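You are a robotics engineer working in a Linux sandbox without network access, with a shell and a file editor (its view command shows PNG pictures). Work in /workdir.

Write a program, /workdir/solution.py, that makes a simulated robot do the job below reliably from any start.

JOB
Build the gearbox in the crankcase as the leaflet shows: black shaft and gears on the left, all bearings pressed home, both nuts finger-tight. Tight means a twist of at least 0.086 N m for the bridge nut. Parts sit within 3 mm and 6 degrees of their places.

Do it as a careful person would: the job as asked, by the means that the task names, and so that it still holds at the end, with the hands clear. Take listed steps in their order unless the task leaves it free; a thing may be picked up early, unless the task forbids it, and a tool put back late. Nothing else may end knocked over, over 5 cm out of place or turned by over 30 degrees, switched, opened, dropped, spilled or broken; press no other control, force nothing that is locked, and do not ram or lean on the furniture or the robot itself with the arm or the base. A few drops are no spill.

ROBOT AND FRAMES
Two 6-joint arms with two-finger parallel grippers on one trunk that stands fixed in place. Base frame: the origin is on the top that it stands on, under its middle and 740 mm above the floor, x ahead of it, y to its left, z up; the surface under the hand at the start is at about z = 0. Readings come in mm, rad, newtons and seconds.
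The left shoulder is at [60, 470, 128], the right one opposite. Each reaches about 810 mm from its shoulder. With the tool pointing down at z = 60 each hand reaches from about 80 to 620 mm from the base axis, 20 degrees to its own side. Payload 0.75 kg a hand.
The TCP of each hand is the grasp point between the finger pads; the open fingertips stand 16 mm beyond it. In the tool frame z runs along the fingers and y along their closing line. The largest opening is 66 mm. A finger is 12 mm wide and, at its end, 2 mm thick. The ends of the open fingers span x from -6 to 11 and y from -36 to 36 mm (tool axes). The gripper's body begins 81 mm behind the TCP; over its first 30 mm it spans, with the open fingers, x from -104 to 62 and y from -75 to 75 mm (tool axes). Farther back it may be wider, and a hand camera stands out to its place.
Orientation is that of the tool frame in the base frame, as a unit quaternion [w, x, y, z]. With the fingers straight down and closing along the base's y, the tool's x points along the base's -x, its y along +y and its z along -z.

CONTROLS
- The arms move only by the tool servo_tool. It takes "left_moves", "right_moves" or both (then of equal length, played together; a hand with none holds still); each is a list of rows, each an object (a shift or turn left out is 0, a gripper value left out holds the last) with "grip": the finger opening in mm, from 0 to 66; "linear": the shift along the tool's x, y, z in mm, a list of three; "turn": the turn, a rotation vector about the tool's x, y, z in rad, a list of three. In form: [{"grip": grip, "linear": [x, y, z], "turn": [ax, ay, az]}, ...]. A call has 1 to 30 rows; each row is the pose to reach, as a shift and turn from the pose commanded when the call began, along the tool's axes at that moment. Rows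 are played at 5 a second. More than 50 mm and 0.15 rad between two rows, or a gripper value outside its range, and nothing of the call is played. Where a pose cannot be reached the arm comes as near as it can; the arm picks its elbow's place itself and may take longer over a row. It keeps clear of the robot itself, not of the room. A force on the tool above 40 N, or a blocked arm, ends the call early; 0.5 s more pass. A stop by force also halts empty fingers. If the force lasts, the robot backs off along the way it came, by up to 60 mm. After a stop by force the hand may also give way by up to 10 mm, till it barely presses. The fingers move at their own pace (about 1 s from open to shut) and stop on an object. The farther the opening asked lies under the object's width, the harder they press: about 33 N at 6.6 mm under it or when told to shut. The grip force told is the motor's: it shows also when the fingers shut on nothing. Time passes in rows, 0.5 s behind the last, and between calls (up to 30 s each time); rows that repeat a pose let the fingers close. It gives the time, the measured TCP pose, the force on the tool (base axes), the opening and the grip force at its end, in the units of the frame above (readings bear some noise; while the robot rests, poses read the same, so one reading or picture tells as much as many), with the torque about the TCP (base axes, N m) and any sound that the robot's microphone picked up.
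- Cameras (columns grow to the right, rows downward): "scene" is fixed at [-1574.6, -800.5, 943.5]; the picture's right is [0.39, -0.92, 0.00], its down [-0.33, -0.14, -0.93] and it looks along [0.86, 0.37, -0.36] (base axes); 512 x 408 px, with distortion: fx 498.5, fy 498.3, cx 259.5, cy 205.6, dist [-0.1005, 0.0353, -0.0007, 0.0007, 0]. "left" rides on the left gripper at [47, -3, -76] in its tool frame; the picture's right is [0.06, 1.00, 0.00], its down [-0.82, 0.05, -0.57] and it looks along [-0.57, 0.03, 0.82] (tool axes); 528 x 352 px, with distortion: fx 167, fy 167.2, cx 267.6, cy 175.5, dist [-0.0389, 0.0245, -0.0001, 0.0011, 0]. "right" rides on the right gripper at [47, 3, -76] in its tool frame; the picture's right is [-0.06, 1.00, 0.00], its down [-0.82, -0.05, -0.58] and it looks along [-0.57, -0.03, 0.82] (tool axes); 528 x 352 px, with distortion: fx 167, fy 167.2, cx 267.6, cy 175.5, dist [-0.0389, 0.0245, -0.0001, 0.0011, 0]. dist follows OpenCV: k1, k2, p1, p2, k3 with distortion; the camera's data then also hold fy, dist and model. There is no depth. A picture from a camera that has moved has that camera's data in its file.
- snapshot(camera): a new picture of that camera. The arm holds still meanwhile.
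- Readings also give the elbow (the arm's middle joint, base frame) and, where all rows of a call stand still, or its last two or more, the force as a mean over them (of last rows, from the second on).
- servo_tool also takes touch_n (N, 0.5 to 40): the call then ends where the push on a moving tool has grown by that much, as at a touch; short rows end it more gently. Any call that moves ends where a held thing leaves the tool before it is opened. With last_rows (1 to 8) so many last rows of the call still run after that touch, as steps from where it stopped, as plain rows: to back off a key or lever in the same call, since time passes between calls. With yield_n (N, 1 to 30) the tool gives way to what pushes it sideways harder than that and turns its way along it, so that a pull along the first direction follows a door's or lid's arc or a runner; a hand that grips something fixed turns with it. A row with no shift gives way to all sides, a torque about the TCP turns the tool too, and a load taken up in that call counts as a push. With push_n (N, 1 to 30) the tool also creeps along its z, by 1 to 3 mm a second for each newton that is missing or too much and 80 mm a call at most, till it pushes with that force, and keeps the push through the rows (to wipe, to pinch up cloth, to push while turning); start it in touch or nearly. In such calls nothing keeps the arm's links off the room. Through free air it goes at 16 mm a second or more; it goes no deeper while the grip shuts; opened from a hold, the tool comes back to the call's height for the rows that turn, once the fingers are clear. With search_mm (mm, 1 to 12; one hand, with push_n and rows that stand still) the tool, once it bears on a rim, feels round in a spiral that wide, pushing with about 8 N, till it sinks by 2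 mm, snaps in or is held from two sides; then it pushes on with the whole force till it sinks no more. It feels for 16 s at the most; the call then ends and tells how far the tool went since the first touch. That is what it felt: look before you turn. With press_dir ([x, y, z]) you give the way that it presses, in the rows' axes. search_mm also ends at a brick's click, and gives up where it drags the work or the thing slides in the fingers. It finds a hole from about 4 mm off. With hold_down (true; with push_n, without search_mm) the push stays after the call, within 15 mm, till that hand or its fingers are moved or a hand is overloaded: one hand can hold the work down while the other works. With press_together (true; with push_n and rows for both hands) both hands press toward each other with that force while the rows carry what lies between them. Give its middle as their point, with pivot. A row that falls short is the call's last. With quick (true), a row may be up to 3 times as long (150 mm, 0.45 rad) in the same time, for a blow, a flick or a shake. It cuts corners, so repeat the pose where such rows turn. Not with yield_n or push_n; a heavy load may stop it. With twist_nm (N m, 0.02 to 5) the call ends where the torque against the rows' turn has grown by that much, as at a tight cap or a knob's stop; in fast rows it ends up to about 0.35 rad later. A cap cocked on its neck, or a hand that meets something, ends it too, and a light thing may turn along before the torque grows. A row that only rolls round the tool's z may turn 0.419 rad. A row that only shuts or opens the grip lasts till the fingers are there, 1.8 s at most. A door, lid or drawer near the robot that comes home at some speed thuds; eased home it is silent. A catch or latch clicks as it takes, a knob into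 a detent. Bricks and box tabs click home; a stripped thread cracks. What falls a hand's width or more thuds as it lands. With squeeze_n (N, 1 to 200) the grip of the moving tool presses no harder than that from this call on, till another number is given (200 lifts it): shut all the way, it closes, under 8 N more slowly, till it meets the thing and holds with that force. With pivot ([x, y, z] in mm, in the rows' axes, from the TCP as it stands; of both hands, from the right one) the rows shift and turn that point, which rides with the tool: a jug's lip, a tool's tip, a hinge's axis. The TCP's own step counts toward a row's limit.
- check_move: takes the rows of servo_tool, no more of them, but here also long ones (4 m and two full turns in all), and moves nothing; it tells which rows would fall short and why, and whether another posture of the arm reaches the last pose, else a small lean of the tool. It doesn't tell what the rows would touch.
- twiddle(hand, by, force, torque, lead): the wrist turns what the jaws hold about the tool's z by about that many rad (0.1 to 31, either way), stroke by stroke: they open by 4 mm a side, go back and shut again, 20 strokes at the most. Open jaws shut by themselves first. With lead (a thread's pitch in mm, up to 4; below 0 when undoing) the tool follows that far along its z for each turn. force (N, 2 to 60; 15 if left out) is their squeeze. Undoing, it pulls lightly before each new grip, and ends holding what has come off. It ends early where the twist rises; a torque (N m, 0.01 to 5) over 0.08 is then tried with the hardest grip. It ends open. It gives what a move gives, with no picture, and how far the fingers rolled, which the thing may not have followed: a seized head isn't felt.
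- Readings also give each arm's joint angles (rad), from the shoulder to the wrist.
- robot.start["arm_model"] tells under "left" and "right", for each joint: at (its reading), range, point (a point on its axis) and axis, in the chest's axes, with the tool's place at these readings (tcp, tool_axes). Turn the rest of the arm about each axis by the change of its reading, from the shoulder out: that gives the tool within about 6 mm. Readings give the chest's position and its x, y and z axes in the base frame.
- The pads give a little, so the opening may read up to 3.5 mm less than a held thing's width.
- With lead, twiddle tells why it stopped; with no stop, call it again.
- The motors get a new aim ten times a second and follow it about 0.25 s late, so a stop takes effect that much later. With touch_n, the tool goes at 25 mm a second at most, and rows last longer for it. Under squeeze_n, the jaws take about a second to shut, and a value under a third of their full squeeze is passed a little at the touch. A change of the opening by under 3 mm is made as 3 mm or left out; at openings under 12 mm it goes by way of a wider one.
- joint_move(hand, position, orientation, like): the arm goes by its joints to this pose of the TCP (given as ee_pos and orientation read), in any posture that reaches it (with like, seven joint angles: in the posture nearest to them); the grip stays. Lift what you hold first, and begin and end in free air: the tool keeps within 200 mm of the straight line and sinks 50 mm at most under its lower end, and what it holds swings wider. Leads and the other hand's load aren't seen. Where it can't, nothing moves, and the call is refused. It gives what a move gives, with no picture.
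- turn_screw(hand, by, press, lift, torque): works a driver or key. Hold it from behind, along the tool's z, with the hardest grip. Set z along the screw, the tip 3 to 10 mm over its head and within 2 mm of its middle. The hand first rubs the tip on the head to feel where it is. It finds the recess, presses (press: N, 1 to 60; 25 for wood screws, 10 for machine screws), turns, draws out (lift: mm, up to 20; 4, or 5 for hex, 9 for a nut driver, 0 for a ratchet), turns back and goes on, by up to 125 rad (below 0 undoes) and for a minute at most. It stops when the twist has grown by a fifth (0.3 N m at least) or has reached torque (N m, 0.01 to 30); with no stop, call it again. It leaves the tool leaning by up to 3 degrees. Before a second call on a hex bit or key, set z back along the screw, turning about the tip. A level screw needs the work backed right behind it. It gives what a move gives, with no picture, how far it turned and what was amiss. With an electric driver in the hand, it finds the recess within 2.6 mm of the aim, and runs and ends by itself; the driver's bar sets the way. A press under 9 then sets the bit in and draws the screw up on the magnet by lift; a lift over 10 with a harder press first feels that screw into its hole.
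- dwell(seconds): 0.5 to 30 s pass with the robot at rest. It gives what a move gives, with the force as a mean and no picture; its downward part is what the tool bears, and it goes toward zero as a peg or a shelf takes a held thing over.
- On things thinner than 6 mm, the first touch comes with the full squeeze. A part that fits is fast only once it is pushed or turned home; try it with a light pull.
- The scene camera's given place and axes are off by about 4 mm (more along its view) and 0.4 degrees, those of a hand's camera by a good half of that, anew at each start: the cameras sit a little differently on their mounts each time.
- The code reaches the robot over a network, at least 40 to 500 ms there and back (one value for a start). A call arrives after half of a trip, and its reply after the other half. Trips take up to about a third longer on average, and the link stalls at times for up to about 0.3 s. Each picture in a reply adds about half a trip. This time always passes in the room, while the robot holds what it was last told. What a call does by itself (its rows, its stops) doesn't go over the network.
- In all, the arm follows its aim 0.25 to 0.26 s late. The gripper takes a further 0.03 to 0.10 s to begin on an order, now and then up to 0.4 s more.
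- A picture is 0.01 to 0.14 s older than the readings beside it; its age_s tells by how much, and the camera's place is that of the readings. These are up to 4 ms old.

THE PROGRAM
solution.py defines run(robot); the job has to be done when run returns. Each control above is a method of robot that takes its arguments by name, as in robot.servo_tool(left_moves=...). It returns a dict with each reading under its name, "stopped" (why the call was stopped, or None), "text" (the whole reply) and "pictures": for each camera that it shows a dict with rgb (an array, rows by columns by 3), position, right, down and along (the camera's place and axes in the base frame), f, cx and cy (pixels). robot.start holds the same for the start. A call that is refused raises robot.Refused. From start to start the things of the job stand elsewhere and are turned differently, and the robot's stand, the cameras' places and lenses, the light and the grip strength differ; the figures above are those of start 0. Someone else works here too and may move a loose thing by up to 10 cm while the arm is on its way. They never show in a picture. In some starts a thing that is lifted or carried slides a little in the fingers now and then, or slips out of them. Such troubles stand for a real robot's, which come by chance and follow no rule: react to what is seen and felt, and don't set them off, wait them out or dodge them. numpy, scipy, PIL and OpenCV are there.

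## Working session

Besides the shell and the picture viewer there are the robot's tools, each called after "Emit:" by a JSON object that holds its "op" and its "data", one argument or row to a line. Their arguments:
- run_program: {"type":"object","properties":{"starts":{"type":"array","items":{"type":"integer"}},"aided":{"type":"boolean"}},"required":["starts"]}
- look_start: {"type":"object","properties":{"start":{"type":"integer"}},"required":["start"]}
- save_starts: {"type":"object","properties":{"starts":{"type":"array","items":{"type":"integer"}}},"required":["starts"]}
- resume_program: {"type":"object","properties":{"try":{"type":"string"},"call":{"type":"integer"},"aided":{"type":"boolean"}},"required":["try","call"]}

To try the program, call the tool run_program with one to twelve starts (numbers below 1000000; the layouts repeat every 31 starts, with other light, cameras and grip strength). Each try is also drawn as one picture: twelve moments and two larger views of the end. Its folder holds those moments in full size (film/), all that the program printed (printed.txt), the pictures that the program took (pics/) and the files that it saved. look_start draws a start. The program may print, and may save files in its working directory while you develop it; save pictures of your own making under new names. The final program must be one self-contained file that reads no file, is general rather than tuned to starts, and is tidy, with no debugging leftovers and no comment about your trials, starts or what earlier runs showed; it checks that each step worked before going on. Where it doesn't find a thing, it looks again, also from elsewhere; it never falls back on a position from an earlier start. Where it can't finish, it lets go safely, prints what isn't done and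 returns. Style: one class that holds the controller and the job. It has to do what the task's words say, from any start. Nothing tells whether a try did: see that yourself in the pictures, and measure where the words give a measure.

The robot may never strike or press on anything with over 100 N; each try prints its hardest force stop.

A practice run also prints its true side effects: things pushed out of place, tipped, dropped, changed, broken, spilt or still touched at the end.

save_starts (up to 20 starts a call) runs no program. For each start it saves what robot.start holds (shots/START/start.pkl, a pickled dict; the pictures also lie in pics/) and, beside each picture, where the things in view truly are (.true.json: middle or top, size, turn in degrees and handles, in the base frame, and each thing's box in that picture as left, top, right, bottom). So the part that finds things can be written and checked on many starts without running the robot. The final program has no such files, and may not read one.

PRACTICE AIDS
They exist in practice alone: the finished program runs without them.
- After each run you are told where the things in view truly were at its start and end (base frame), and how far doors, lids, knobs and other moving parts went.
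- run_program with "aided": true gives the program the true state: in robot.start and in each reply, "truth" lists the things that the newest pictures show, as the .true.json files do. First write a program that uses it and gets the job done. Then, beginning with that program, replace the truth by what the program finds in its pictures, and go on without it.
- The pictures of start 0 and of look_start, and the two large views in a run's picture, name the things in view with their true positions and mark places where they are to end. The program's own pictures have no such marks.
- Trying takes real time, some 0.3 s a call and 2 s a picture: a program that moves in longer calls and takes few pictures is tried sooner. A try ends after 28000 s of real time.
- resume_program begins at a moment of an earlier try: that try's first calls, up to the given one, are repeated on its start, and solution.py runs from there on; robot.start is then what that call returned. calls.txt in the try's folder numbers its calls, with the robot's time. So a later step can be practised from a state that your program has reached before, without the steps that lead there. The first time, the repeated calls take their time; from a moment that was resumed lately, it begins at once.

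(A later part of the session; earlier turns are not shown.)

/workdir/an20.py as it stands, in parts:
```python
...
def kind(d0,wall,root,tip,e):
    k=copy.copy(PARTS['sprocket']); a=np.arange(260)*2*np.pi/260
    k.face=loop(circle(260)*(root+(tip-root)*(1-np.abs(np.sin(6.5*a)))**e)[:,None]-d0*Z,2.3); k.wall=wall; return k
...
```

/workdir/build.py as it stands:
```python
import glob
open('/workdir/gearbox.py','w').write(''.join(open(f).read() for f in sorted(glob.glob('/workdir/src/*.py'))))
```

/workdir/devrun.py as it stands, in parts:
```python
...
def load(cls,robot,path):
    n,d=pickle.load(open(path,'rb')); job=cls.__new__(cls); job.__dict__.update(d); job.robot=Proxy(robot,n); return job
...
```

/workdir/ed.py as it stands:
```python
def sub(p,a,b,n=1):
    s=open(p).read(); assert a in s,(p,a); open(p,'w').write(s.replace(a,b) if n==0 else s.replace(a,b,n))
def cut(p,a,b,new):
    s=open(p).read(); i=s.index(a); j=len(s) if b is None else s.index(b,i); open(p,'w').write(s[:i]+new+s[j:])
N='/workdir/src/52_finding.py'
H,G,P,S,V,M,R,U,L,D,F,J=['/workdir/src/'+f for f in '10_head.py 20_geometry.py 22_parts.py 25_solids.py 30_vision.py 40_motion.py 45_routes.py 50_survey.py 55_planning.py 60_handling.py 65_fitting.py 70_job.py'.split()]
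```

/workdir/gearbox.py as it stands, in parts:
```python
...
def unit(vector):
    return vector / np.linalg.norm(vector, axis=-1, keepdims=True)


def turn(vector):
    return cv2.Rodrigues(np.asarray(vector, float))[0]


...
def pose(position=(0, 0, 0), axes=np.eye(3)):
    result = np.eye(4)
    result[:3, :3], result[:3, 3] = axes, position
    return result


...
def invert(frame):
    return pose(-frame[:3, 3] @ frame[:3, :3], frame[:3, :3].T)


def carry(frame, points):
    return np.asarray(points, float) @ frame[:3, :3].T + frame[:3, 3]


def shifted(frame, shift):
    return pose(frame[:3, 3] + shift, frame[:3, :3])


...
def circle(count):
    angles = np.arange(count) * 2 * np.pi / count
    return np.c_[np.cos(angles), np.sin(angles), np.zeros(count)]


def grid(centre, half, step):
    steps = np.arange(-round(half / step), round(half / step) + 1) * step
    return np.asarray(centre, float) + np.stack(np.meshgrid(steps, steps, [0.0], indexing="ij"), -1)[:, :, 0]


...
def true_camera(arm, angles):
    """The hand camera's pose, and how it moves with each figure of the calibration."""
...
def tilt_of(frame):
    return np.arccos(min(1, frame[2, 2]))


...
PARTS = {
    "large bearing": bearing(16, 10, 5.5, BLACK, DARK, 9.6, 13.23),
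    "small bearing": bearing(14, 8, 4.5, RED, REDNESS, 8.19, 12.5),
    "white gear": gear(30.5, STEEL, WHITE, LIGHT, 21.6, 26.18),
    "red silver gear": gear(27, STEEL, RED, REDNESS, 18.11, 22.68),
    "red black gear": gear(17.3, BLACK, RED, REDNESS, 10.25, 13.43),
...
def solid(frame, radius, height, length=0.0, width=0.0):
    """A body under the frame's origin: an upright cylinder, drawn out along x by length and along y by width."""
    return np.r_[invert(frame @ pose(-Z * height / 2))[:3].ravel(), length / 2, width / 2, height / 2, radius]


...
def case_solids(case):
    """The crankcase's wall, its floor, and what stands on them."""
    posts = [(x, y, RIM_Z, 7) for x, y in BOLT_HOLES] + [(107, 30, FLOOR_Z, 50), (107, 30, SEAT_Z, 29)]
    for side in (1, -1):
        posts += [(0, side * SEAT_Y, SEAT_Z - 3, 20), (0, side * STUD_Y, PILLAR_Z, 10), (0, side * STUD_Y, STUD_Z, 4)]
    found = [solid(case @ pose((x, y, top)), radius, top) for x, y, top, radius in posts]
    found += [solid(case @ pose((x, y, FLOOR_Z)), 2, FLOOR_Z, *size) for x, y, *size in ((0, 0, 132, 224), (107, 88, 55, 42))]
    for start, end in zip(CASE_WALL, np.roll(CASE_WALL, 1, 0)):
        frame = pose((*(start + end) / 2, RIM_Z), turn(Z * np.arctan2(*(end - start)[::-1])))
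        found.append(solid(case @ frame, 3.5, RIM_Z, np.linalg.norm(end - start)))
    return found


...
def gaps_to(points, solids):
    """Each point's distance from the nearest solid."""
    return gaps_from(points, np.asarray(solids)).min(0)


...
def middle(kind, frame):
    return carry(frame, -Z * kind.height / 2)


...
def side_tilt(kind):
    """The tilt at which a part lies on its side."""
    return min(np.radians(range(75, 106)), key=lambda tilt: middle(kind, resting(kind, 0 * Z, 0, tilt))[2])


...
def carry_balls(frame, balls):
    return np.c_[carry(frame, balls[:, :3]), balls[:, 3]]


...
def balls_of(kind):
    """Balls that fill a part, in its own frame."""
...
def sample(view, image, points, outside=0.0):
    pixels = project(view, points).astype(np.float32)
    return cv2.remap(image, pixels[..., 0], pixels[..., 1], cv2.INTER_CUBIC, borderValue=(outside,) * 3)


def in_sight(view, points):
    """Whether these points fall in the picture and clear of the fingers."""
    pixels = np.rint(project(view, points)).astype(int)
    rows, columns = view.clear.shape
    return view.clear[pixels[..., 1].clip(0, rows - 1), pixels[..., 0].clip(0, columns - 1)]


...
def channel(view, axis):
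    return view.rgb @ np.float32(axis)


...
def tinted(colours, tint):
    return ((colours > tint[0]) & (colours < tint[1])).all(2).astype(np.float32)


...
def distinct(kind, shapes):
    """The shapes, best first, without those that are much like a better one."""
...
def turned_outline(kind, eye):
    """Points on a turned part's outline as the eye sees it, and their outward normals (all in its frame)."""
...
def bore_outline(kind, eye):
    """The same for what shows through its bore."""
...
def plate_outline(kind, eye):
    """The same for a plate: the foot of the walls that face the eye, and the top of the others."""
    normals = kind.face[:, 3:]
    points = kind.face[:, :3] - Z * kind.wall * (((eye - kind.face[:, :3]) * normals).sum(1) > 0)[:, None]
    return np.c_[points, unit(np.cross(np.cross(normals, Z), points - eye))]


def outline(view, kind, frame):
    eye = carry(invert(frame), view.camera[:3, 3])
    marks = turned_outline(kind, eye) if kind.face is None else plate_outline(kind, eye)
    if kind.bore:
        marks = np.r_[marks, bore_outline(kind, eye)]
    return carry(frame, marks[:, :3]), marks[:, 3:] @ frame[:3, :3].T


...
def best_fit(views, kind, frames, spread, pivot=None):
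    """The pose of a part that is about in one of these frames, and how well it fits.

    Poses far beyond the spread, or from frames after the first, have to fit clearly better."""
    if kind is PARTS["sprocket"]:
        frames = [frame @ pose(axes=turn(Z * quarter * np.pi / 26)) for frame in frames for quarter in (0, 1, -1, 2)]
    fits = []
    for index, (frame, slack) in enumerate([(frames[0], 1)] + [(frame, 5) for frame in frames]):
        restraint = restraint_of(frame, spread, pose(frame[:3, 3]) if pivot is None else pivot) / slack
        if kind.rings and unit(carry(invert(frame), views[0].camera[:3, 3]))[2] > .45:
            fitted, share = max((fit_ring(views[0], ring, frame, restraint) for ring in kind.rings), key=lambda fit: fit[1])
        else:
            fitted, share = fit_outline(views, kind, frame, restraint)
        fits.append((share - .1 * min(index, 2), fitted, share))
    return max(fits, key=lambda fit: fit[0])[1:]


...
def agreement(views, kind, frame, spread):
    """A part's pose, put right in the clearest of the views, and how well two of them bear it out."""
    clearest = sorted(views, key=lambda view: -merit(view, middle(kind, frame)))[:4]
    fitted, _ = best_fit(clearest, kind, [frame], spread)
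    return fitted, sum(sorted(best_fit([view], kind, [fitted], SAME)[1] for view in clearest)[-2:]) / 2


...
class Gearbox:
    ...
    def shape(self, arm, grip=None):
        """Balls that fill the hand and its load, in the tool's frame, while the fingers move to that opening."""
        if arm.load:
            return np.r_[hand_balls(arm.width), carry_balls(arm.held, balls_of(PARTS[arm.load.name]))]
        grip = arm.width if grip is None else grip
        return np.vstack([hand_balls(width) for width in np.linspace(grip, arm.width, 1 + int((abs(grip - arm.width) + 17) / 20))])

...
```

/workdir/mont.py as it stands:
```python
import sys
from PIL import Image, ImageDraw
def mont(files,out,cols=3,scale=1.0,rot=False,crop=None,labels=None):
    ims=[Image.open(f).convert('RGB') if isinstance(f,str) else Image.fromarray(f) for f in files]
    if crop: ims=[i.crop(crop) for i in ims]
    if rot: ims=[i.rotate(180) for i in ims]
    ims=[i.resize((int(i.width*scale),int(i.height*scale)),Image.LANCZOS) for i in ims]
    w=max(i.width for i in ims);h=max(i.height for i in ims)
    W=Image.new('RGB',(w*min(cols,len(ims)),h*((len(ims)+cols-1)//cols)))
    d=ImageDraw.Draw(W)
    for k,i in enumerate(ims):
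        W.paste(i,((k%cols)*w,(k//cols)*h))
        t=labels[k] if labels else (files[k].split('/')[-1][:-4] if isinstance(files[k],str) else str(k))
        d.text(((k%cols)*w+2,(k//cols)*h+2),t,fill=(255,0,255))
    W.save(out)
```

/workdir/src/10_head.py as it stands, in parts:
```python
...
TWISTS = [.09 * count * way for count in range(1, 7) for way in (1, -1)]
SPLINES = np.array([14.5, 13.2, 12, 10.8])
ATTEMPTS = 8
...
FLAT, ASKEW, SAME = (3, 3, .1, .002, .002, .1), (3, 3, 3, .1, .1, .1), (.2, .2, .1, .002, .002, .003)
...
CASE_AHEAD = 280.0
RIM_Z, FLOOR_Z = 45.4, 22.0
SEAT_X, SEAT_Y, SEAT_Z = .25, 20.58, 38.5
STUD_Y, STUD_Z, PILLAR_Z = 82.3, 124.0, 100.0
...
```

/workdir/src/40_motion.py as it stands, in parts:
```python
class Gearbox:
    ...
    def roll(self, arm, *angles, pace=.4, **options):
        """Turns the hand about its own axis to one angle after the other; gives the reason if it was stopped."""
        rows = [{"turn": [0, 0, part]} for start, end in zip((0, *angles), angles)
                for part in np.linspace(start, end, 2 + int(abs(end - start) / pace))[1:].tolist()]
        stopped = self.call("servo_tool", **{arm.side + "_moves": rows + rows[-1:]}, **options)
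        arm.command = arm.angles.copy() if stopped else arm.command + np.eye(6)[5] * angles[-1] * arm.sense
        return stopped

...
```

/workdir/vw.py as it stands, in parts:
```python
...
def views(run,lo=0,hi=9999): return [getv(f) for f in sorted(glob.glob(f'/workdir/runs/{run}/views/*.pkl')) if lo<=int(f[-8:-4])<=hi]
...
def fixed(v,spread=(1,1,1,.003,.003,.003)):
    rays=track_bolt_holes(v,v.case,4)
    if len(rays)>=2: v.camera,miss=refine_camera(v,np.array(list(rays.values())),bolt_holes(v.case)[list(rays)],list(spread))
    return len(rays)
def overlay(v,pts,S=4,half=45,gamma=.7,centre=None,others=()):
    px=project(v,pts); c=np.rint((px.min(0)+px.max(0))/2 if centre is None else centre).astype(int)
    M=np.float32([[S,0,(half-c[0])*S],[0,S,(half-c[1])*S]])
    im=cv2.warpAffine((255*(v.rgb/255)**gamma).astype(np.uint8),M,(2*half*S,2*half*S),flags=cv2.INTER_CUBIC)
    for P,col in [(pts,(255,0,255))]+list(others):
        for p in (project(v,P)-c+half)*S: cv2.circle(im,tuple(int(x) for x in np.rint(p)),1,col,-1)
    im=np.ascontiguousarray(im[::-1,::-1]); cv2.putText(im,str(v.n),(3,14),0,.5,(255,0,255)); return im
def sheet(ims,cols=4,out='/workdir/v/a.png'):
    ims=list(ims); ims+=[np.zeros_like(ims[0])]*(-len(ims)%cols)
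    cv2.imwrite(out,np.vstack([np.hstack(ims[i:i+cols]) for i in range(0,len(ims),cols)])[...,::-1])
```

```bash
cd /workdir && cat drop.py; grep -h DROP runs/049_start{1,6,8,18}/log.txt | cut -c1-220
```

```text
"""dev only: builds the first steps, then drops parts on their way and photographs where they land."""
from dev import *
class Dropped(Exception): pass
class Drop(Dev):
    armed=None; first=6
    def call(s,control,**k):
        if s.armed and control=='servo_tool':
            arm=s.armed; key=arm.side+'_moves'
            if key in k:
                s.armed=None; rows=k[key]; i=s.rng.integers(int(len(rows)*.35),len(rows)-2)
                k[key]=rows[:i]+[dict(r,grip=float(min(66,arm.width+8))) for r in rows[i:i+2]]
                Dev.call(s,control,**k); arm.command=arm.angles.copy(); raise Dropped(i,len(rows))
        return Dev.call(s,control,**k)
    def build(s):
        s.rng=np.random.default_rng(int(os.getcwd().split('start')[-1])); steps=leaflet_steps(); s.explore()
        for step in steps: step.frame=s.case@step.place
        for name in dict.fromkeys(st.name for st in steps): s.search(name)
        for step in steps[:s.first]:
            if not s.attempt(s.fit,step): return steps
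        s.search=lambda name: True
        rest=steps[s.first:]; order=sorted(range(len(rest)),key=lambda i:PARTS[rest[i].name].radius+PARTS[rest[i].name].length)
        for step in [rest[i] for i in order]:
            if not s.loose(step.name): continue
            try:
                way=s.fetch(step); arm=way.arm; s.armed=arm; s.bring(arm,step.frame,step.rise,way.yaw)
            except Failure as f:
                s.armed=None; s.L('FAILURE',f)
                for a in s.arms:
                    if a.load: s.forget(s.unload(a))
                continue
            except Dropped as d:
                thing=s.unload(arm); s.forget(thing); p=middle(PARTS[step.name],thing.frame); n0=s.robot.n
                for swing in (.8,-.8,2.2,-2.2,0): s.look_at(p*(1,1,0)+Z*20,swing,height=165)
                s.L('DROP',step.name,'|',n0,d.args,'at',p-s.case[:3,3],'case',s.case[:2,3],truth(s,step.name))
        del s.search
        return []
277 t=620 DROP nut | 265 (np.int64(9), 17) at [  92.5 -159.7  150.6] case [276.2 -51.6] [([421.0, -278.0, 5.0], 0, 147.0)]
312 t=700 DROP nut | 300 (np.int64(6), 11) at [  0.8  84.8 149.9] case [276.2 -51.6] [([421.0, -278.0, 5.0], 0, 147.0)]
333 t=756 DROP spacer | 320 (np.int64(15), 20) at [  0.4 -21.8 130.5] case [276.2 -51.6] [([428.0, 323.0, 4.0], 0, -95.0), ([306.0, -18.0, 34.0], 180, -117.0)]
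355 t=813 DROP spacer | 342 (np.int64(15), 18) at [  1.7  23.  127.3] case [276.2 -51.6] [([301.0, 1.0, 39.0], 156, 84.0), ([306.0, -18.0, 34.0], 180, -117.0)]
394 t=906 DROP small bearing | 382 (np.int64(4), 12) at [ 38.8 135.7 154.3] case [276.2 -51.6] [([314.0, 128.0, 38.0], 0, -117.0)]
414 t=951 DROP red black gear | 402 (np.int64(5), 14) at [-96.9 142.8 163.2] case [276.2 -51.6] [([138.0, 159.0, 6.0], 0, 148.0)]
434 t=1002 DROP yellow black gear | 422 (np.int64(16), 20) at [  6.7  92.4 149.9] case [276.2 -51.6] [([177.0, 318.0, 6.0], 0, -81.0)]
455 t=1054 DROP blue silver gear | 443 (np.int64(17), 20) at [ -2.3 -20.5 141.5] case [276.2 -51.6] [([251.0, -418.0, 6.0], 0, 129.0)]
476 t=1107 DROP blue black gear | 463 (np.int64(7), 17) at [-77.9  81.3 149. ] case [276.2 -51.6] [([123.0, 64.0, 6.0], 0, 171.0)]
497 t=1160 DROP yellow silver gear | 485 (np.int64(7), 15) at [ -2.9 -24.  158. ] case [276.2 -51.6] [([98.0, -72.0, 6.0], 0, -90.0)]
517 t=1208 DROP red silver gear | 505 (np.int64(12), 16) at [ -1.  -20.9 147. ] case [276.2 -51.6] [([386.0, -227.0, 6.0], 0, 167.0)]
537 t=1256 DROP sprocket | 525 (np.int64(11), 20) at [  85.2 -176.7  137.4] case [276.2 -51.6] [([199.0, -547.0, 6.0], 0, -92.0)]
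557 t=1302 DROP white gear | 545 (np.int64(6), 14) at [ -17.8 -136.5  168.6] case [276.2 -51.6] [([223.0, -298.0, 6.0], 0, -30.0)]
577 t=1350 DROP bridge | 565 (np.int64(16), 20) at [  78.  -169.6  227.7] case [276.2 -51.6] [([530.0, -347.0, 5.0], 0, -155.0)]
327 t=702 DROP nut | 315 (np.int64(10), 19) at [  77.5 -237.4  128.6] case [271.6 -51.1] [([264.0, -313.0, 5.0], 0, 111.0), ([362.0, -367.0, 5.0], 0, 119.0)]
362 t=783 DROP nut | 350 (np.int64(6), 11) at [  1.9  84.5 148.7] case [271.6 -51.1] [([178.0, 2.0, 5.0], 0, 87.0), ([362.0, -367.0, 5.0], 0, 119.0)]
383 t=838 DROP spacer | 370 (np.int64(11), 19) at [  2.1 -21.1 152.8] case [271.6 -51.1] [([162.0, 256.0, 4.0], 0, 121.0), ([340.0, -31.0, 34.0], 0, 136.0)]
404 t=891 DROP spacer | 392 (np.int64(8), 16) at [-35.1 122.5 172.8] case [271.6 -51.1] [([223.0, 139.0, 4.0], 180, 94.0), ([340.0, -31.0, 34.0], 0, 136.0)]
439 t=978 DROP small bearing | 427 (np.int64(16), 19) at [ -1.3 -19.4 151.9] case [271.6 -51.1] [([412.0, 270.0, 4.0], 0, -87.0), ([246.0, -49.0, 34.0], 180, 83.0)]
461 t=1032 DROP small bearing | 449 (np.int64(8), 17) at [ 98.8 142.7 151.7] case [271.6 -51.1] [([303.0, 145.0, 4.0], 0, -81.0), ([246.0, -49.0, 34.0], 180, 83.0)]
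482 t=1086 DROP red black gear | 469 (np.int64(8), 13) at [  0.4  21.8 130.1] case [271.6 -51.1] [([242.0, 25.0, 36.0], 0, -140.0)]
504 t=1145 DROP yellow black gear | 492 (np.int64(11), 20) at [-53.9 215.1 152. ] case [271.6 -51.1] [([215.0, 200.0, 6.0], 0, 78.0)]
525 t=1197 DROP blue silver gear | 513 (np.int64(10), 19) at [  32.7 -170.8  178.7] case [271.6 -51.1] [([306.0, -273.0, 6.0], 0, -5.0)]
546 t=1248 DROP blue black gear | 534 (np.int64(17), 20) at [  0.1  21.4 133.4] case [271.6 -51.1] [([276.0, -28.0, 101.0], 12, 130.0)]
568 t=1299 DROP sprocket | 556 (np.int64(5), 13) at [-99.3 -85.8 163.3] case [271.6 -51.1] [([122.0, -196.0, 6.0], 0, 136.0)]
588 t=1347 DROP bridge | 576 (np.int64(15), 22) at [  1.6  -3.1 150.5] case [271.6 -51.1] [([326.0, -79.0, 47.0], 159, -86.0)]
396 t=703 DROP nut | 384 (np.int64(11), 16) at [  0.4 -82.9 144.6] case [272.   51.3] []
430 t=774 DROP nut | 418 (np.int64(6), 13) at [-37.5  22.8 154.3] case [272.   51.3] [([148.0, 23.0, 5.0], 180, 151.0)]
451 t=820 DROP spacer | 439 (np.int64(9), 20) at [ 92.3  71.9 126.6] case [272.   51.3] [([362.0, 337.0, 4.0], 0, 102.0)]
471 t=863 DROP spacer | 459 (np.int64(13), 16) at [ -0.1  20.8 127.7] case [272.   51.3] [([298.0, 124.0, 34.0], 0, 125.0)]
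491 t=906 DROP small bearing | 479 (np.int64(7), 19) at [111.  224.8 161.8] case [272.   51.3] [([397.0, 343.0, 4.0], 0, 40.0)]
512 t=950 DROP small bearing | 500 (np.int64(9), 18) at [ 55.8 149.2 126.1] case [272.   51.3] [([397.0, 343.0, 4.0], 0, 40.0)]
533 t=995 DROP blue silver gear | 521 (np.int64(10), 16) at [  5.2 -55.2 157.2] case [272.   51.3] [([217.0, -281.0, 6.0], 0, 127.0)]
554 t=1043 DROP blue black gear | 542 (np.int64(9), 13) at [ -3.3  17.4 132.1] case [272.   51.3] [([117.0, 90.0, 6.0], 0, 117.0)]
594 t=1137 DROP bridge | 581 (np.int64(13), 19) at [ -0.3   0.  143.9] case [272.   51.3] [([323.0, 53.0, 47.0], 172, 101.0)]
430 t=791 DROP nut | 418 (np.int64(10), 13) at [  2.6 -81.7 143.2] case [281.1  50.6] [([267.0, -188.0, 5.0], 0, -56.0), ([307.0, -202.0, 5.0], 180, 129.0)]
464 t=864 DROP nut | 452 (np.int64(6), 13) at [-40.8  24.1 154.7] case [281.1  50.6] [([127.0, -19.0, 7.0], 105, -35.0), ([307.0, -202.0, 5.0], 180, 129.0)]
487 t=917 DROP spacer | 475 (np.int64(9), 20) at [ 33.8 106.8 149. ] case [281.1  50.6] [([313.0, 184.0, 12.0], 90, -37.0), ([42.0, 232.0, 4.0], 0, 88.0)]
508 t=964 DROP small bearing | 496 (np.int64(16), 22) at [ 28.3   5.3 147.7] case [281.1  50.6] [([311.0, 46.0, 34.0], 0, 7.0)]
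528 t=1008 DROP small bearing | 516 (np.int64(12), 16) at [ 21.3 319.4 149.7] case [281.1  50.6] [([294.0, 372.0, 4.0], 0, -92.0)]
567 t=1096 DROP bridge | 555 (np.int64(10), 20) at [  50.6 -480.1  254.4] case [281.1  50.6] [([341.0, -421.0, 5.0], 0, 9.0)]
```

```bash
cd /workdir && cat vw.py; sed -n 306,324p src/30_vision.py; sed -n 75,95p src/20_geometry.py
```

```text
import pickle,glob,numpy as np,cv2
from gearbox import *
from mont import mont
np.set_printoptions(linewidth=200,suppress=True,precision=2)
def getv(f):
    d=pickle.load(open(f,'rb')); v=Record(**d); v.img=v.rgb; v.rgb=v.rgb.astype(np.float32); v.colours=against_bench(v.rgb); v.clear=clear_of_fingers(v)
    if 'screens' not in d: v.screens=np.array([solid(pose(600*Z),50,600)]+([] if v.case is None else [solid(v.case@pose((0,s,t)),r,t) for s in(STUD_Y,-STUD_Y) for r,t in((10,100),(4,124))]))
    return v
def views(run,lo=0,hi=9999): return [getv(f) for f in sorted(glob.glob(f'/workdir/runs/{run}/views/*.pkl')) if lo<=int(f[-8:-4])<=hi]
def show(vs,cols=3,scale=1,crop=None,out='/workdir/v/a.png'): mont([v.img for v in vs],out,cols=cols,scale=scale,rot=True,crop=crop,labels=[str(v.n) for v in vs])
if __name__=='__main__':
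    import sys
    a=sys.argv; vs=views(a[1],int(a[2]),int(a[3])); mode=a[4] if len(a)>4 else ''
    if mode=='z': show(vs,cols=4,scale=1.9,crop=(165,60,365,250))
    elif mode=='s': show(vs,cols=4,scale=.72)
    else: show(vs)
    print([v.n for v in vs])
def fixed(v,spread=(1,1,1,.003,.003,.003)):
    rays=track_bolt_holes(v,v.case,4)
    if len(rays)>=2: v.camera,miss=refine_camera(v,np.array(list(rays.values())),bolt_holes(v.case)[list(rays)],list(spread))
    return len(rays)
def overlay(v,pts,S=4,half=45,gamma=.7,centre=None,others=()):
    px=project(v,pts); c=np.rint((px.min(0)+px.max(0))/2 if centre is None else centre).astype(int)
    M=np.float32([[S,0,(half-c[0])*S],[0,S,(half-c[1])*S]])
    im=cv2.warpAffine((255*(v.rgb/255)**gamma).astype(np.uint8),M,(2*half*S,2*half*S),flags=cv2.INTER_CUBIC)
    for P,col in [(pts,(255,0,255))]+list(others):
        for p in (project(v,P)-c+half)*S: cv2.circle(im,tuple(int(x) for x in np.rint(p)),1,col,-1)
    im=np.ascontiguousarray(im[::-1,::-1]); cv2.putText(im,str(v.n),(3,14),0,.5,(255,0,255)); return im
def sheet(ims,cols=4,out='/workdir/v/a.png'):
    ims=list(ims); ims+=[np.zeros_like(ims[0])]*(-len(ims)%cols)
    cv2.imwrite(out,np.vstack([np.hstack(ims[i:i+cols]) for i in range(0,len(ims),cols)])[...,::-1])
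def outline_edges(view, kind, frame, span):
    """A row for each point of a part's outline that shows: how it moves with the part, the offset and the strength
    of the picture's edge there, and whether the part's tint lies within."""
    grain = max(1, np.linalg.norm(middle(kind, frame) - view.camera[:3, 3]) / 130)
    points, normals = outline(view, kind, frame)
    shown = in_sight(view, points) & unscreened(view, points)
    if not shown.any():
        return np.zeros((0, 9))
    points, normals = points[shown], normals[shown]
    offsets, strength = colour_edges(view, points, normals * grain, span)
    filled = tinted(sample(view, view.colours, (points - 2 * normals)[None]), kind.tint)[0]
    points, normals = carry(invert(frame), points), normals @ frame[:3, :3] / grain
    return np.c_[normals, np.cross(points, normals), offsets, strength, filled]


def fit_outline(views, kind, frame, restraint):
    """The pose near the frame at which a part's outline lies on the pictures' edges, and the share that does."""
    start, change = frame, np.zeros(6)
    for span in (4, 2.5, 1.5, 1.5) if len(views) == 1 else (6, 4, 2.5, 1.5, 1.5):
def twists(axes, points, at):
    return np.c_[np.cross(axes, at - points), axes].T


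def solve_chain(arm, goal, angles):
    """The joint angles near the given ones that reach the goal, or None."""
    angles = np.array(angles, float)
    for _ in range(25):
        tool, axes, points = chain(arm, angles)
        error = difference(goal, tool)
        if np.abs(error[:3]).max() < .005 and np.abs(error[3:]).max() < 2e-5:
            return angles
        step = np.linalg.lstsq(twists(axes, points, tool[:3, 3]), error, rcond=None)[0]
        angles += step / max(1, np.abs(step).max() / .5)
    return None


def mounting(arm):
    """Where the arm's foot truly stands, against where it is said to."""
    tilt = turn(np.r_[arm.calibration[3:5], 0])
    return pose(arm.calibration[:3] + arm.shoulder - tilt @ arm.shoulder, tilt)
```

```bash
cd /workdir && cat > t_d.py <<'E'
from vw import *
import re,ast
def drops():
    out=[]
    for s in (1,6,8,18):
        for l in open(f'runs/049_start{s}/log.txt'):
            m=re.match(r'(\d+) t=\d+ DROP (.*) \| (\d+) .* at \[(.*?)\] case \[(.*?)\] (.*)',l)
            if m: out.append(Record(run=f'049_start{s}',name=m[2],lo=int(m[3]),hi=int(m[1]),at=np.array(m[4].split(),float),case=np.array(m[5].split(),float),truth=ast.literal_eval(m[6])))
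    return out
if __name__=='__main__':
    D=drops(); ims=[]
    for i in (3,4,17,20,25,29,34,38):
        d=D[i]; vs=views(d.run,d.lo,d.hi); print(i,d.run,d.name,d.at,len(vs)); v=vs[0]
        ims.append(overlay(v,np.array([np.r_[d.case+d.at[:2],30]]),S=2,half=95))
    sheet(ims)
E
python3 t_d.py
```

```text
3 049_start1 spacer [  1.7  23.  127.3] 5
4 049_start1 small bearing [ 38.8 135.7 154.3] 5
17 049_start6 spacer [-35.1 122.5 172.8] 5
20 049_start6 red black gear [  0.4  21.8 130.1] 5
25 049_start6 bridge [  1.6  -3.1 150.5] 5
29 049_start8 spacer [ -0.1  20.8 127.7] 5
34 049_start8 bridge [ -0.3   0.  143.9] 5
38 049_start18 small bearing [ 28.3   5.3 147.7] 5
```

View /workdir/v/a.png

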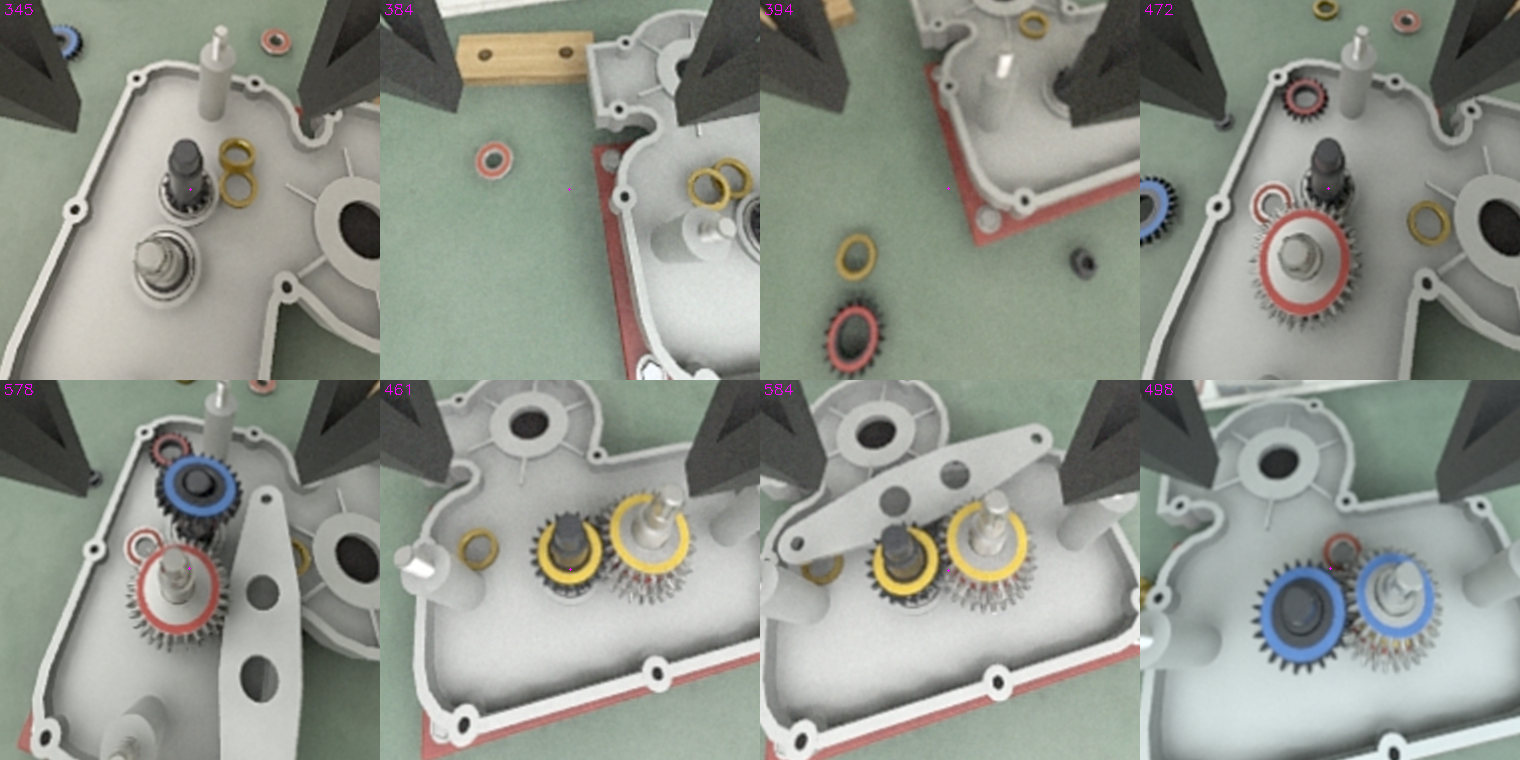

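```bash
cd /workdir && cp -r src src_v5 && python3 - <<'E'
from ed import *
sub(H,"SPLINES = np.array([14.5, 13.2, 12, 10.8])","SPLINES = np.array([12.5, 11, 9.8, 8.6])")
sub(H,"RIM_Z, FLOOR_Z = 45.4, 22.0","RIM_Z, FLOOR_Z, PLATE_Z = 45.4, 30.0, 22.0")
sub(S,"""    found += [solid(case @ pose((x, y, FLOOR_Z)), 2, FLOOR_Z, *size) for x, y, *size in ((0, 0, 132, 224), (107, 88, 55, 42))]
""","""    found += [solid(case @ pose((x, y, top)), radius, top, *size) for x, y, top, radius, *size in CASE_SLABS]
""")
sub(H,"SEAT_X, SEAT_Y","CASE_SLABS = [(0, 0, PLATE_Z, 2, 132, 224), (0, 0, FLOOR_Z, 20, 80, 168), (107, 88, FLOOR_Z, 2, 55, 42), (70, 30, FLOOR_Z, 2, 30, 80)]\nSEAT_X, SEAT_Y")
E
python3 build.py
cat > t_c.py <<'E'
from t_d import *
# ortho mosaic of the empty case with the solids' outlines
vs=[v for v in views('049_start4',0,95) if v.case is not None and np.linalg.norm(v.camera[:2,3]-v.case[:2,3])<150]
n,d=pickle.load(open(sorted(glob.glob('runs/049_start4/state_*'))[0],'rb')); case=d['case']; ims=[]
for v in vs:
    v.case=case; v.camera=true_camera([a for a in d['arms'] if a.side==v.side][0],v.angles)[0]; fixed(v)
for z in (30,38.5,45.4):
    pts=carry(case,grid((45,0,z),125,.5)); tot=0;w=0
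    st=[np.where(in_sight(v,pts)[...,None],sample(v,v.rgb,pts),np.nan) for v in vs]
    im=np.nan_to_num(np.nanmedian(st,0)).clip(0,255).astype(np.uint8)
    g=gaps_to(pts-Z*.5,case_solids(case)); im[np.abs(g)<.25]=(255,0,255); ims.append(np.ascontiguousarray(im[::-1,::-1]))
sheet(ims,3)
E
python3 t_c.py 2>/dev/null
```

```text
(no output)
```

View /workdir/v/a.png

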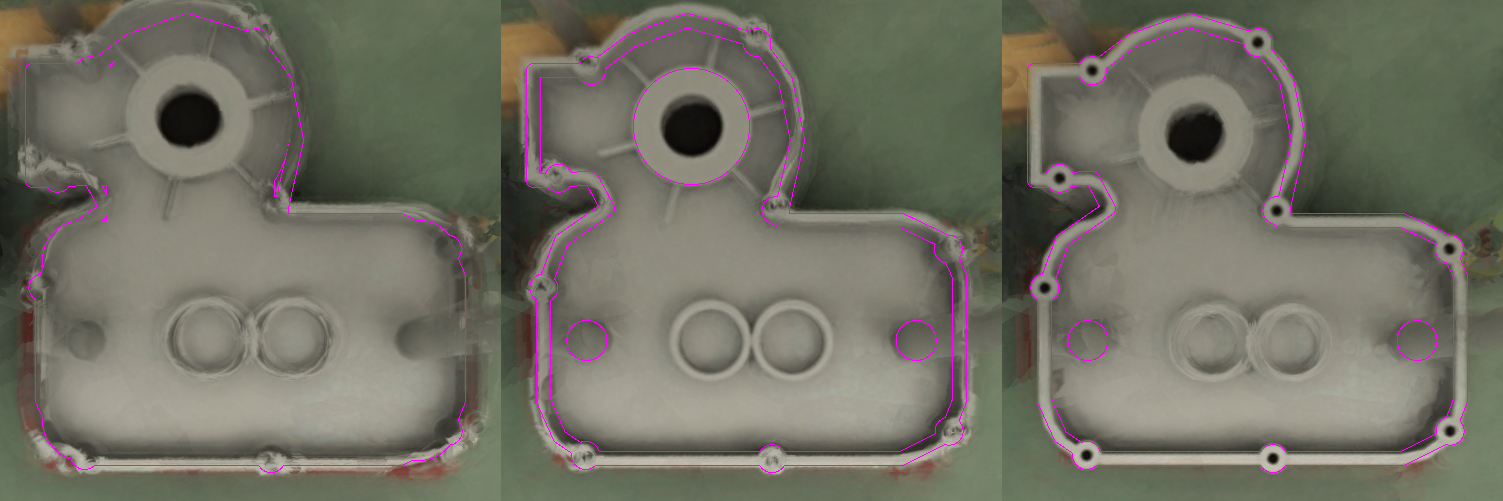

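```bash
cd /workdir && cat > st.py <<'E'
from t_d import *
import time
VOX=2.5
def stances(kind):
    """Ways in which a part may lie, as poses with its middle at the origin."""
    step=min(.4,7/(kind.radius+kind.length/4)) if kind.height<3*kind.radius else .2
    if kind.length:
        turns=[turn(Z*yaw)@turn(X*roll)@turn(Y*pitch) for yaw in np.arange(0,3.1,.1) for roll in (0,.4,-.4) for pitch in (0,.2,-.2)]
    else:
        tilts=np.linspace(0,np.pi/2,1+round(np.pi/2/step))
        if kind.height>3*kind.radius: tilts=side_tilt(kind)+step*np.arange(-2,3)
        elif len(kind.profile)>1 and not kind.bore>5: tilts=np.r_[tilts,np.pi-tilts[:-1]]
        turns=[turn(Z*yaw)@turn(Y*tilt) for tilt in tilts for yaw in np.linspace(0,2*np.pi,max(1,round(2*np.pi*np.sin(tilt)/step)),endpoint=False)]
    return [pose(axes=axes)@pose(Z*kind.height/2) for axes in turns]
def rests(kind,stance,gaps):
    """cells at which the middle of a part so turned is free and borne"""
    balls=carry_balls(stance,balls_of(kind)); free=np.ones(gaps.shape,bool); cache={}
    for *c,size in np.unique(np.c_[np.rint(balls[:,:3]/VOX),np.rint(balls[:,3])].astype(int),axis=0):
        if size not in cache: cache[size]=gaps>size-1.3
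        free&=np.roll(cache[size],np.negative(c),(0,1,2))
    return free&~np.roll(free,1,2)
def marks_of(view,kind,frame):
    eye=carry(invert(frame),view.camera[:3,3])
    if kind.rings:
        _,inner,outer=kind.rings[0]; spokes=circle(16); face=Z*kind.height*(eye[2]<0)
        if abs(unit(eye+Z*kind.height/2)[2])<.3: return None
        return [carry(frame,spokes*r-face) for r in ((inner+outer)/2,inner-2,outer+2)]
    p,n=outline(view,kind,frame); k=np.linspace(0,len(p)-1,24).astype(int)
    return [p[k]-1.8*n[k],p[k]+2.5*n[k]]
def fast(view,image,marks,places):
    inv=invert(view.camera); a=carry(inv,places).astype(np.float32); b=(marks@inv[:3,:3].T).astype(np.float32)
    z=a[:,2:]+b[:,2]; x=(a[:,:1]+b[:,0])/z; y=(a[:,1:2]+b[:,1])/z
    return cv2.remap(image,x*np.float32(167)+np.float32(300),y*np.float32(167)+np.float32(200),cv2.INTER_LINEAR,borderValue=(np.nan,)*4)
def prep(view,kind):
    pts=carry(view.camera,np.dstack([*np.meshgrid((np.arange(600)-300)/167,(np.arange(400)-200)/167),np.ones((400,600))]))
    if kind.rings: im=sample(view,channel(view,kind.rings[0][0]),pts)[...,None]/view.rgb.mean()
    else: im=np.dstack([sample(view,view.colours*COLOUR_WEIGHT,pts),sample(view,tinted(view.colours,kind.tint),pts)])
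    im=cv2.GaussianBlur(im,(0,0),.8); im[~in_sight(view,pts)]=np.nan; view.flat=im
def prominence(view,kind,stance,places):
    c=places.mean(0); m=marks_of(view,kind,shifted(stance,c))
    if m is None: return np.zeros(len(places))
    s=[fast(view,view.flat,k-c,places) for k in m]
    if kind.rings: v=np.clip((s[0]-np.maximum(s[1],s[2]))/.2,-.3,1)
    else:
        d=s[0]-s[1]; v=np.minimum(np.sqrt(d[...,0]**2+d[...,1]**2+d[...,2]**2)/.3,1)*s[0][...,3]*(1-.5*s[1][...,3])
    return np.nan_to_num(v).mean(1)
def strays(views,kind,centre,half,solids,keep=12):
    cells=grid(centre*(1,1,0),half,VOX)[:,:,None]+Z*np.arange(-7.5,140,VOX)[:,None]
    gaps=np.stack([gaps_to(cells[:,:,k],np.r_[solids,[solid(pose(),3000,100)]]) for k in range(cells.shape[2])],2).astype(np.float32)
    for v in views: prep(v,kind)
    found=[]
    for stance in stances(kind):
        places=cells[rests(kind,stance,gaps)]; places=places[places[:,2]>0]
        tiles=np.floor((places[:,:2]-centre[:2])/90+.5)@(1,100)
        for t in np.unique(tiles):
            pl=places[tiles==t]; sc=np.sort([prominence(v,kind,stance,pl) for v in views],0)[-3:].mean(0)
            found.append((sc.max(),shifted(stance,pl[sc.argmax()])))
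    return sorted(found,key=lambda f:-f[0])
def truth_of(d):
    """the dropped one = the listed one that is nearest"""
    if not d.truth: return None
    t=min(d.truth,key=lambda t:np.linalg.norm(np.array(t[0][:2])-d.case-d.at[:2])); return t if np.linalg.norm(np.array(t[0][:2])-d.case-d.at[:2])<115 else None
def cases():
    D=drops()
    D.append(Record(run='049_start4',name='large bearing',lo=115,hi=160,at=np.array([40,50,0.]),case=np.array([276,150.]),truth=[([327,202,46],90,-47)]))
    return D
def load_views(d):
    vs=views(d.run,d.lo,d.hi)
    for v in vs: fixed(v)
    vs=[v for v in vs if np.linalg.norm(v.camera[:2,3]-d.case-d.at[:2])<130][:6]
    case=vs[0].case; old=vs[0].screens; n=len(old)
    return vs,case
if __name__=='__main__':
    import sys
    for i,d in enumerate(cases()):
        if len(sys.argv)>1 and str(i) not in sys.argv[1:]: continue
        t=truth_of(d)
        if t is None and d.truth: continue
        vs,case=load_views(d); kind=PARTS[d.name]; t0=time.time()
        sol=np.r_[vs[0].screens,case_solids(case)]
        f=strays(vs,kind,np.r_[d.case+d.at[:2],0],125,sol)
        print(i,d.name,t,'%.0fs'%(time.time()-t0),len(stances(kind)))
        for s,fr in islice(distinct(kind,f),3): print('     %.2f'%s,middle(kind,fr).round(),'tilt %.0f'%np.degrees(tilt_of(fr)))
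E
timeout 550 python3 st.py 3 4 15 20 23 25 34 36 38 41
```

```text
3 spacer ([306.0, -18.0, 34.0], 180, -117.0) 10s 49
     0.82 [308. -19.  32.] tilt 0
     0.82 [303.  -1.  38.] tilt 23
     0.77 [303.  -1.  40.] tilt 45
4 small bearing ([314.0, 128.0, 38.0], 0, -117.0) 5s 49
     1.00 [345. 137.   5.] tilt 0
     0.56 [302.  -1.  40.] tilt 23
     0.50 [345. 137.  15.] tilt 68
15 nut ([178.0, 2.0, 5.0], 0, 87.0) 14s 82
     0.72 [371. -22.  48.] tilt 45
     0.71 [371. -22.  45.] tilt 112
     0.70 [374. -14.  48.] tilt 45
20 red black gear ([242.0, 25.0, 36.0], 0, -140.0) 4s 49
     0.92 [237.  23.  40.] tilt 23
     0.64 [240.  26.  42.] tilt 45
     0.33 [237. -49.  42.] tilt 45
23 blue black gear ([276.0, -28.0, 101.0], 12, 130.0) 6s 74
     0.81 [269. -30. 108.] tilt 18
     0.34 [272. -27. 108.] tilt 54
     0.24 [287. -15.  75.] tilt 72
25 bridge ([326.0, -79.0, 47.0], 159, -86.0) 28s 279
     0.39 [323. -77.  55.] tilt 25
     0.39 [316. -82.  70.] tilt 11
     0.35 [291. -27. 115.] tilt 25
34 bridge ([323.0, 53.0, 47.0], 172, 101.0) 28s 279
     0.46 [317.  54.  68.] tilt 25
     0.43 [322.  54.  50.] tilt 0
     0.34 [297.  51. 112.] tilt 25
38 small bearing ([311.0, 46.0, 34.0], 0, 7.0) 5s 49
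     0.69 [317.  46.  35.] tilt 0
     0.25 [319.  46.  45.] tilt 68
     0.24 [317.  46.  52.] tilt 45
41 large bearing ([327, 202, 46], 90, -47) 5s 49
     0.78 [326. 205.  45.] tilt 90
     0.78 [326. 205.  45.] tilt 90
     0.45 [274. 132.  45.] tilt 23
```

```bash
cd /workdir && python3 - <<'E'
from ed import *
sub(V,'''def outline(view, kind, frame):
    eye = carry(invert(frame), view.camera[:3, 3])
    marks = turned_outline(kind, eye) if kind.face is None else plate_outline(kind, eye)
    if kind.bore:
        marks = np.r_[marks, bore_outline(kind, eye)]
''','''def ring_outline(kind, eye):
    """The same for the coloured ring on the face that the eye sees."""
    spokes, (_, inner, outer) = circle(32), kind.rings[0]
    rims = np.r_[spokes * inner, spokes * outer] - Z * kind.height * (eye[2] < 0)
    return np.c_[rims, np.r_[-spokes, spokes]]


def outline(view, kind, frame):
    eye = carry(invert(frame), view.camera[:3, 3])
    if kind.rings and abs(unit(eye)[2]) > .3:
        marks = ring_outline(kind, eye)
    else:
        marks = turned_outline(kind, eye) if kind.face is None else plate_outline(kind, eye)
    if kind.bore:
        marks = np.r_[marks, bore_outline(kind, eye)]
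''')
sub(V,"if kind.rings and unit(carry(invert(frame), views[0].camera[:3, 3]))[2] > .45:","if kind.rings and len(views) == 1 and unit(carry(invert(frame), views[0].camera[:3, 3]))[2] > .45:")
E
python3 build.py; cat > st2.py <<'E'
from st import *
import sys
from multiprocessing import Pool
def job(a):
    i,name=a; d=cases()[i]; t=truth_of(d) if name is None else None; name=name or d.name
    vs,case=load_views(d); kind=PARTS[name]; t0=time.time()
    sol=np.r_[vs[0].screens,case_solids(case)]
    f=strays(vs,kind,np.r_[d.case+d.at[:2],0],125,sol); t1=time.time(); out=[]
    for s,fr in islice(distinct(kind,f),8):
        g,share=agreement(vs,kind,fr,ASKEW); out.append((share+s/2,s,share,g))
    out.sort(key=lambda o:-o[0]); off=np.r_[np.array([276,round(d.case[1]/50)*50])-d.case,0]
    txt='%d %s %s %.0f+%.0fs'%(i,name,t,t1-t0,time.time()-t1)
    for tot,s,share,g in out[:2]: txt+=' | %.2f (%.2f %.2f) %s t%.0f'%(tot,s,share,(middle(kind,g)+off).round(),np.degrees(tilt_of(g)))
    return txt
if __name__=='__main__':
    cv2.setNumThreads(1)
    A=[(int(a.split(':')[0]),a.split(':')[1].replace('_',' ') if ':' in a else None) for a in sys.argv[1:]]
    with Pool(2) as p:
        for r in p.imap(job,A): print(r,flush=True)
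E
OMP_NUM_THREADS=1 timeout 570 python3 st2.py 2 3 5 8 13 14 15 16 17 18 20 23 24 25 26 27 29 34 35 36 37 38 41
```

```text
2 spacer ([306.0, -18.0, 34.0], 180, -117.0) 9+2s | 1.42 (0.90 0.98) [306. -18.  35.] t1 | 1.27 (0.75 0.89) [306. -18.  36.] t41
3 spacer ([306.0, -18.0, 34.0], 180, -117.0) 8+2s | 1.34 (0.82 0.93) [302.   1.  38.] t20 | 1.27 (0.82 0.86) [307. -18.  36.] t1
5 red black gear ([138.0, 159.0, 6.0], 0, 148.0) 4+1s | 1.65 (0.91 1.19) [239. 205.   5.] t0 | 1.01 (0.65 0.69) [239. 206.  16.] t68
8 blue black gear ([123.0, 64.0, 6.0], 0, 171.0) 5+1s | 1.71 (1.00 1.21) [168.  46.   5.] t0 | 0.81 (0.39 0.62) [318. -82.  55.] t92
13 bridge None 26+1s | 1.14 (0.59 0.85) [ 356. -278.   13.] t20 | 1.14 (0.58 0.85) [ 356. -278.   12.] t18
14 nut ([362.0, -367.0, 5.0], 0, 119.0) 12+1s | 1.27 (0.88 0.83) [ 361. -366.    5.] t135 | 1.20 (0.82 0.80) [ 362. -367.    3.] t125
15 nut ([178.0, 2.0, 5.0], 0, 87.0) 14+1s | 1.07 (0.63 0.75) [346.  35.  22.] t54 | 0.99 (0.71 0.63) [374. -22.  44.] t112
16 spacer ([340.0, -31.0, 34.0], 0, 136.0) 9+2s | 1.43 (0.91 0.98) [340. -31.  36.] t16 | 1.35 (0.86 0.92) [339. -31.  37.] t39
17 spacer ([223.0, 139.0, 4.0], 180, 94.0) 9+1s | 1.42 (0.84 1.00) [224. 139.   9.] t2 | 1.41 (0.83 1.00) [224. 139.   8.] t15
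18 small bearing ([246.0, -49.0, 34.0], 180, 83.0) 5+1s | 1.35 (0.67 1.02) [340. -31.  35.] t0 | 1.20 (0.81 0.79) [245. -49.  40.] t23
20 red black gear ([242.0, 25.0, 36.0], 0, -140.0) 5+1s | 1.40 (0.92 0.94) [241.  25.  40.] t23 | 0.76 (0.64 0.44) [244.  27.  42.] t45
23 blue black gear ([276.0, -28.0, 101.0], 12, 130.0) 6+1s | 1.08 (0.81 0.67) [275. -27. 107.] t18 | 0.56 (0.34 0.39) [277. -27. 109.] t54
24 sprocket ([122.0, -196.0, 6.0], 0, 136.0) 21+2s | 1.37 (0.74 1.00) [ 122. -196.   11.] t6 | 1.26 (0.54 0.99) [ 122. -197.   11.] t8
25 bridge ([326.0, -79.0, 47.0], 159, -86.0) 28+4s | 0.67 (0.39 0.47) [325. -76.  49.] t26 | 0.46 (0.35 0.29) [239.  12.  47.] t8
26 nut None 15+1s | 1.27 (0.81 0.87) [320. -79.   2.] t56 | 1.27 (0.77 0.88) [322. -78.   5.] t44
27 nut ([148.0, 23.0, 5.0], 180, 151.0) 11+1s | 0.92 (0.57 0.63) [129. 103.   7.] t67 | 0.82 (0.64 0.50) [126. 104.   3.] t124
29 spacer ([298.0, 124.0, 34.0], 0, 125.0) 10+2s | 1.46 (0.92 1.00) [299. 124.  36.] t5 | 1.40 (0.80 1.00) [299. 124.  36.] t8
34 bridge ([323.0, 53.0, 47.0], 172, 101.0) 29+4s | 0.64 (0.43 0.42) [324.  49.  49.] t2 | 0.54 (0.46 0.31) [322.  52.  65.] t30
35 nut None 15+1s | 1.05 (0.72 0.69) [382.  70.  45.] t113 | 1.02 (0.71 0.67) [373.  80.  45.] t113
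36 nut None 14+1s | 1.37 (0.73 1.00) [127. -20.   6.] t26 | 1.25 (0.70 0.90) [129. -19.   8.] t67
37 spacer ([313.0, 184.0, 12.0], 90, -37.0) 9+1s | 1.05 (0.81 0.64) [312. 186.  13.] t81 | 1.01 (0.82 0.60) [311. 184.  13.] t82
38 small bearing ([311.0, 46.0, 34.0], 0, 7.0) 5+1s | 1.40 (0.69 1.06) [311.  46.  35.] t0 | 0.72 (0.24 0.60) [312.  46.  52.] t45
41 large bearing ([327, 202, 46], 90, -47) 4+1s | 1.18 (0.78 0.79) [326. 205.  47.] t89 | 1.08 (0.78 0.69) [326. 205.  47.] t91
```

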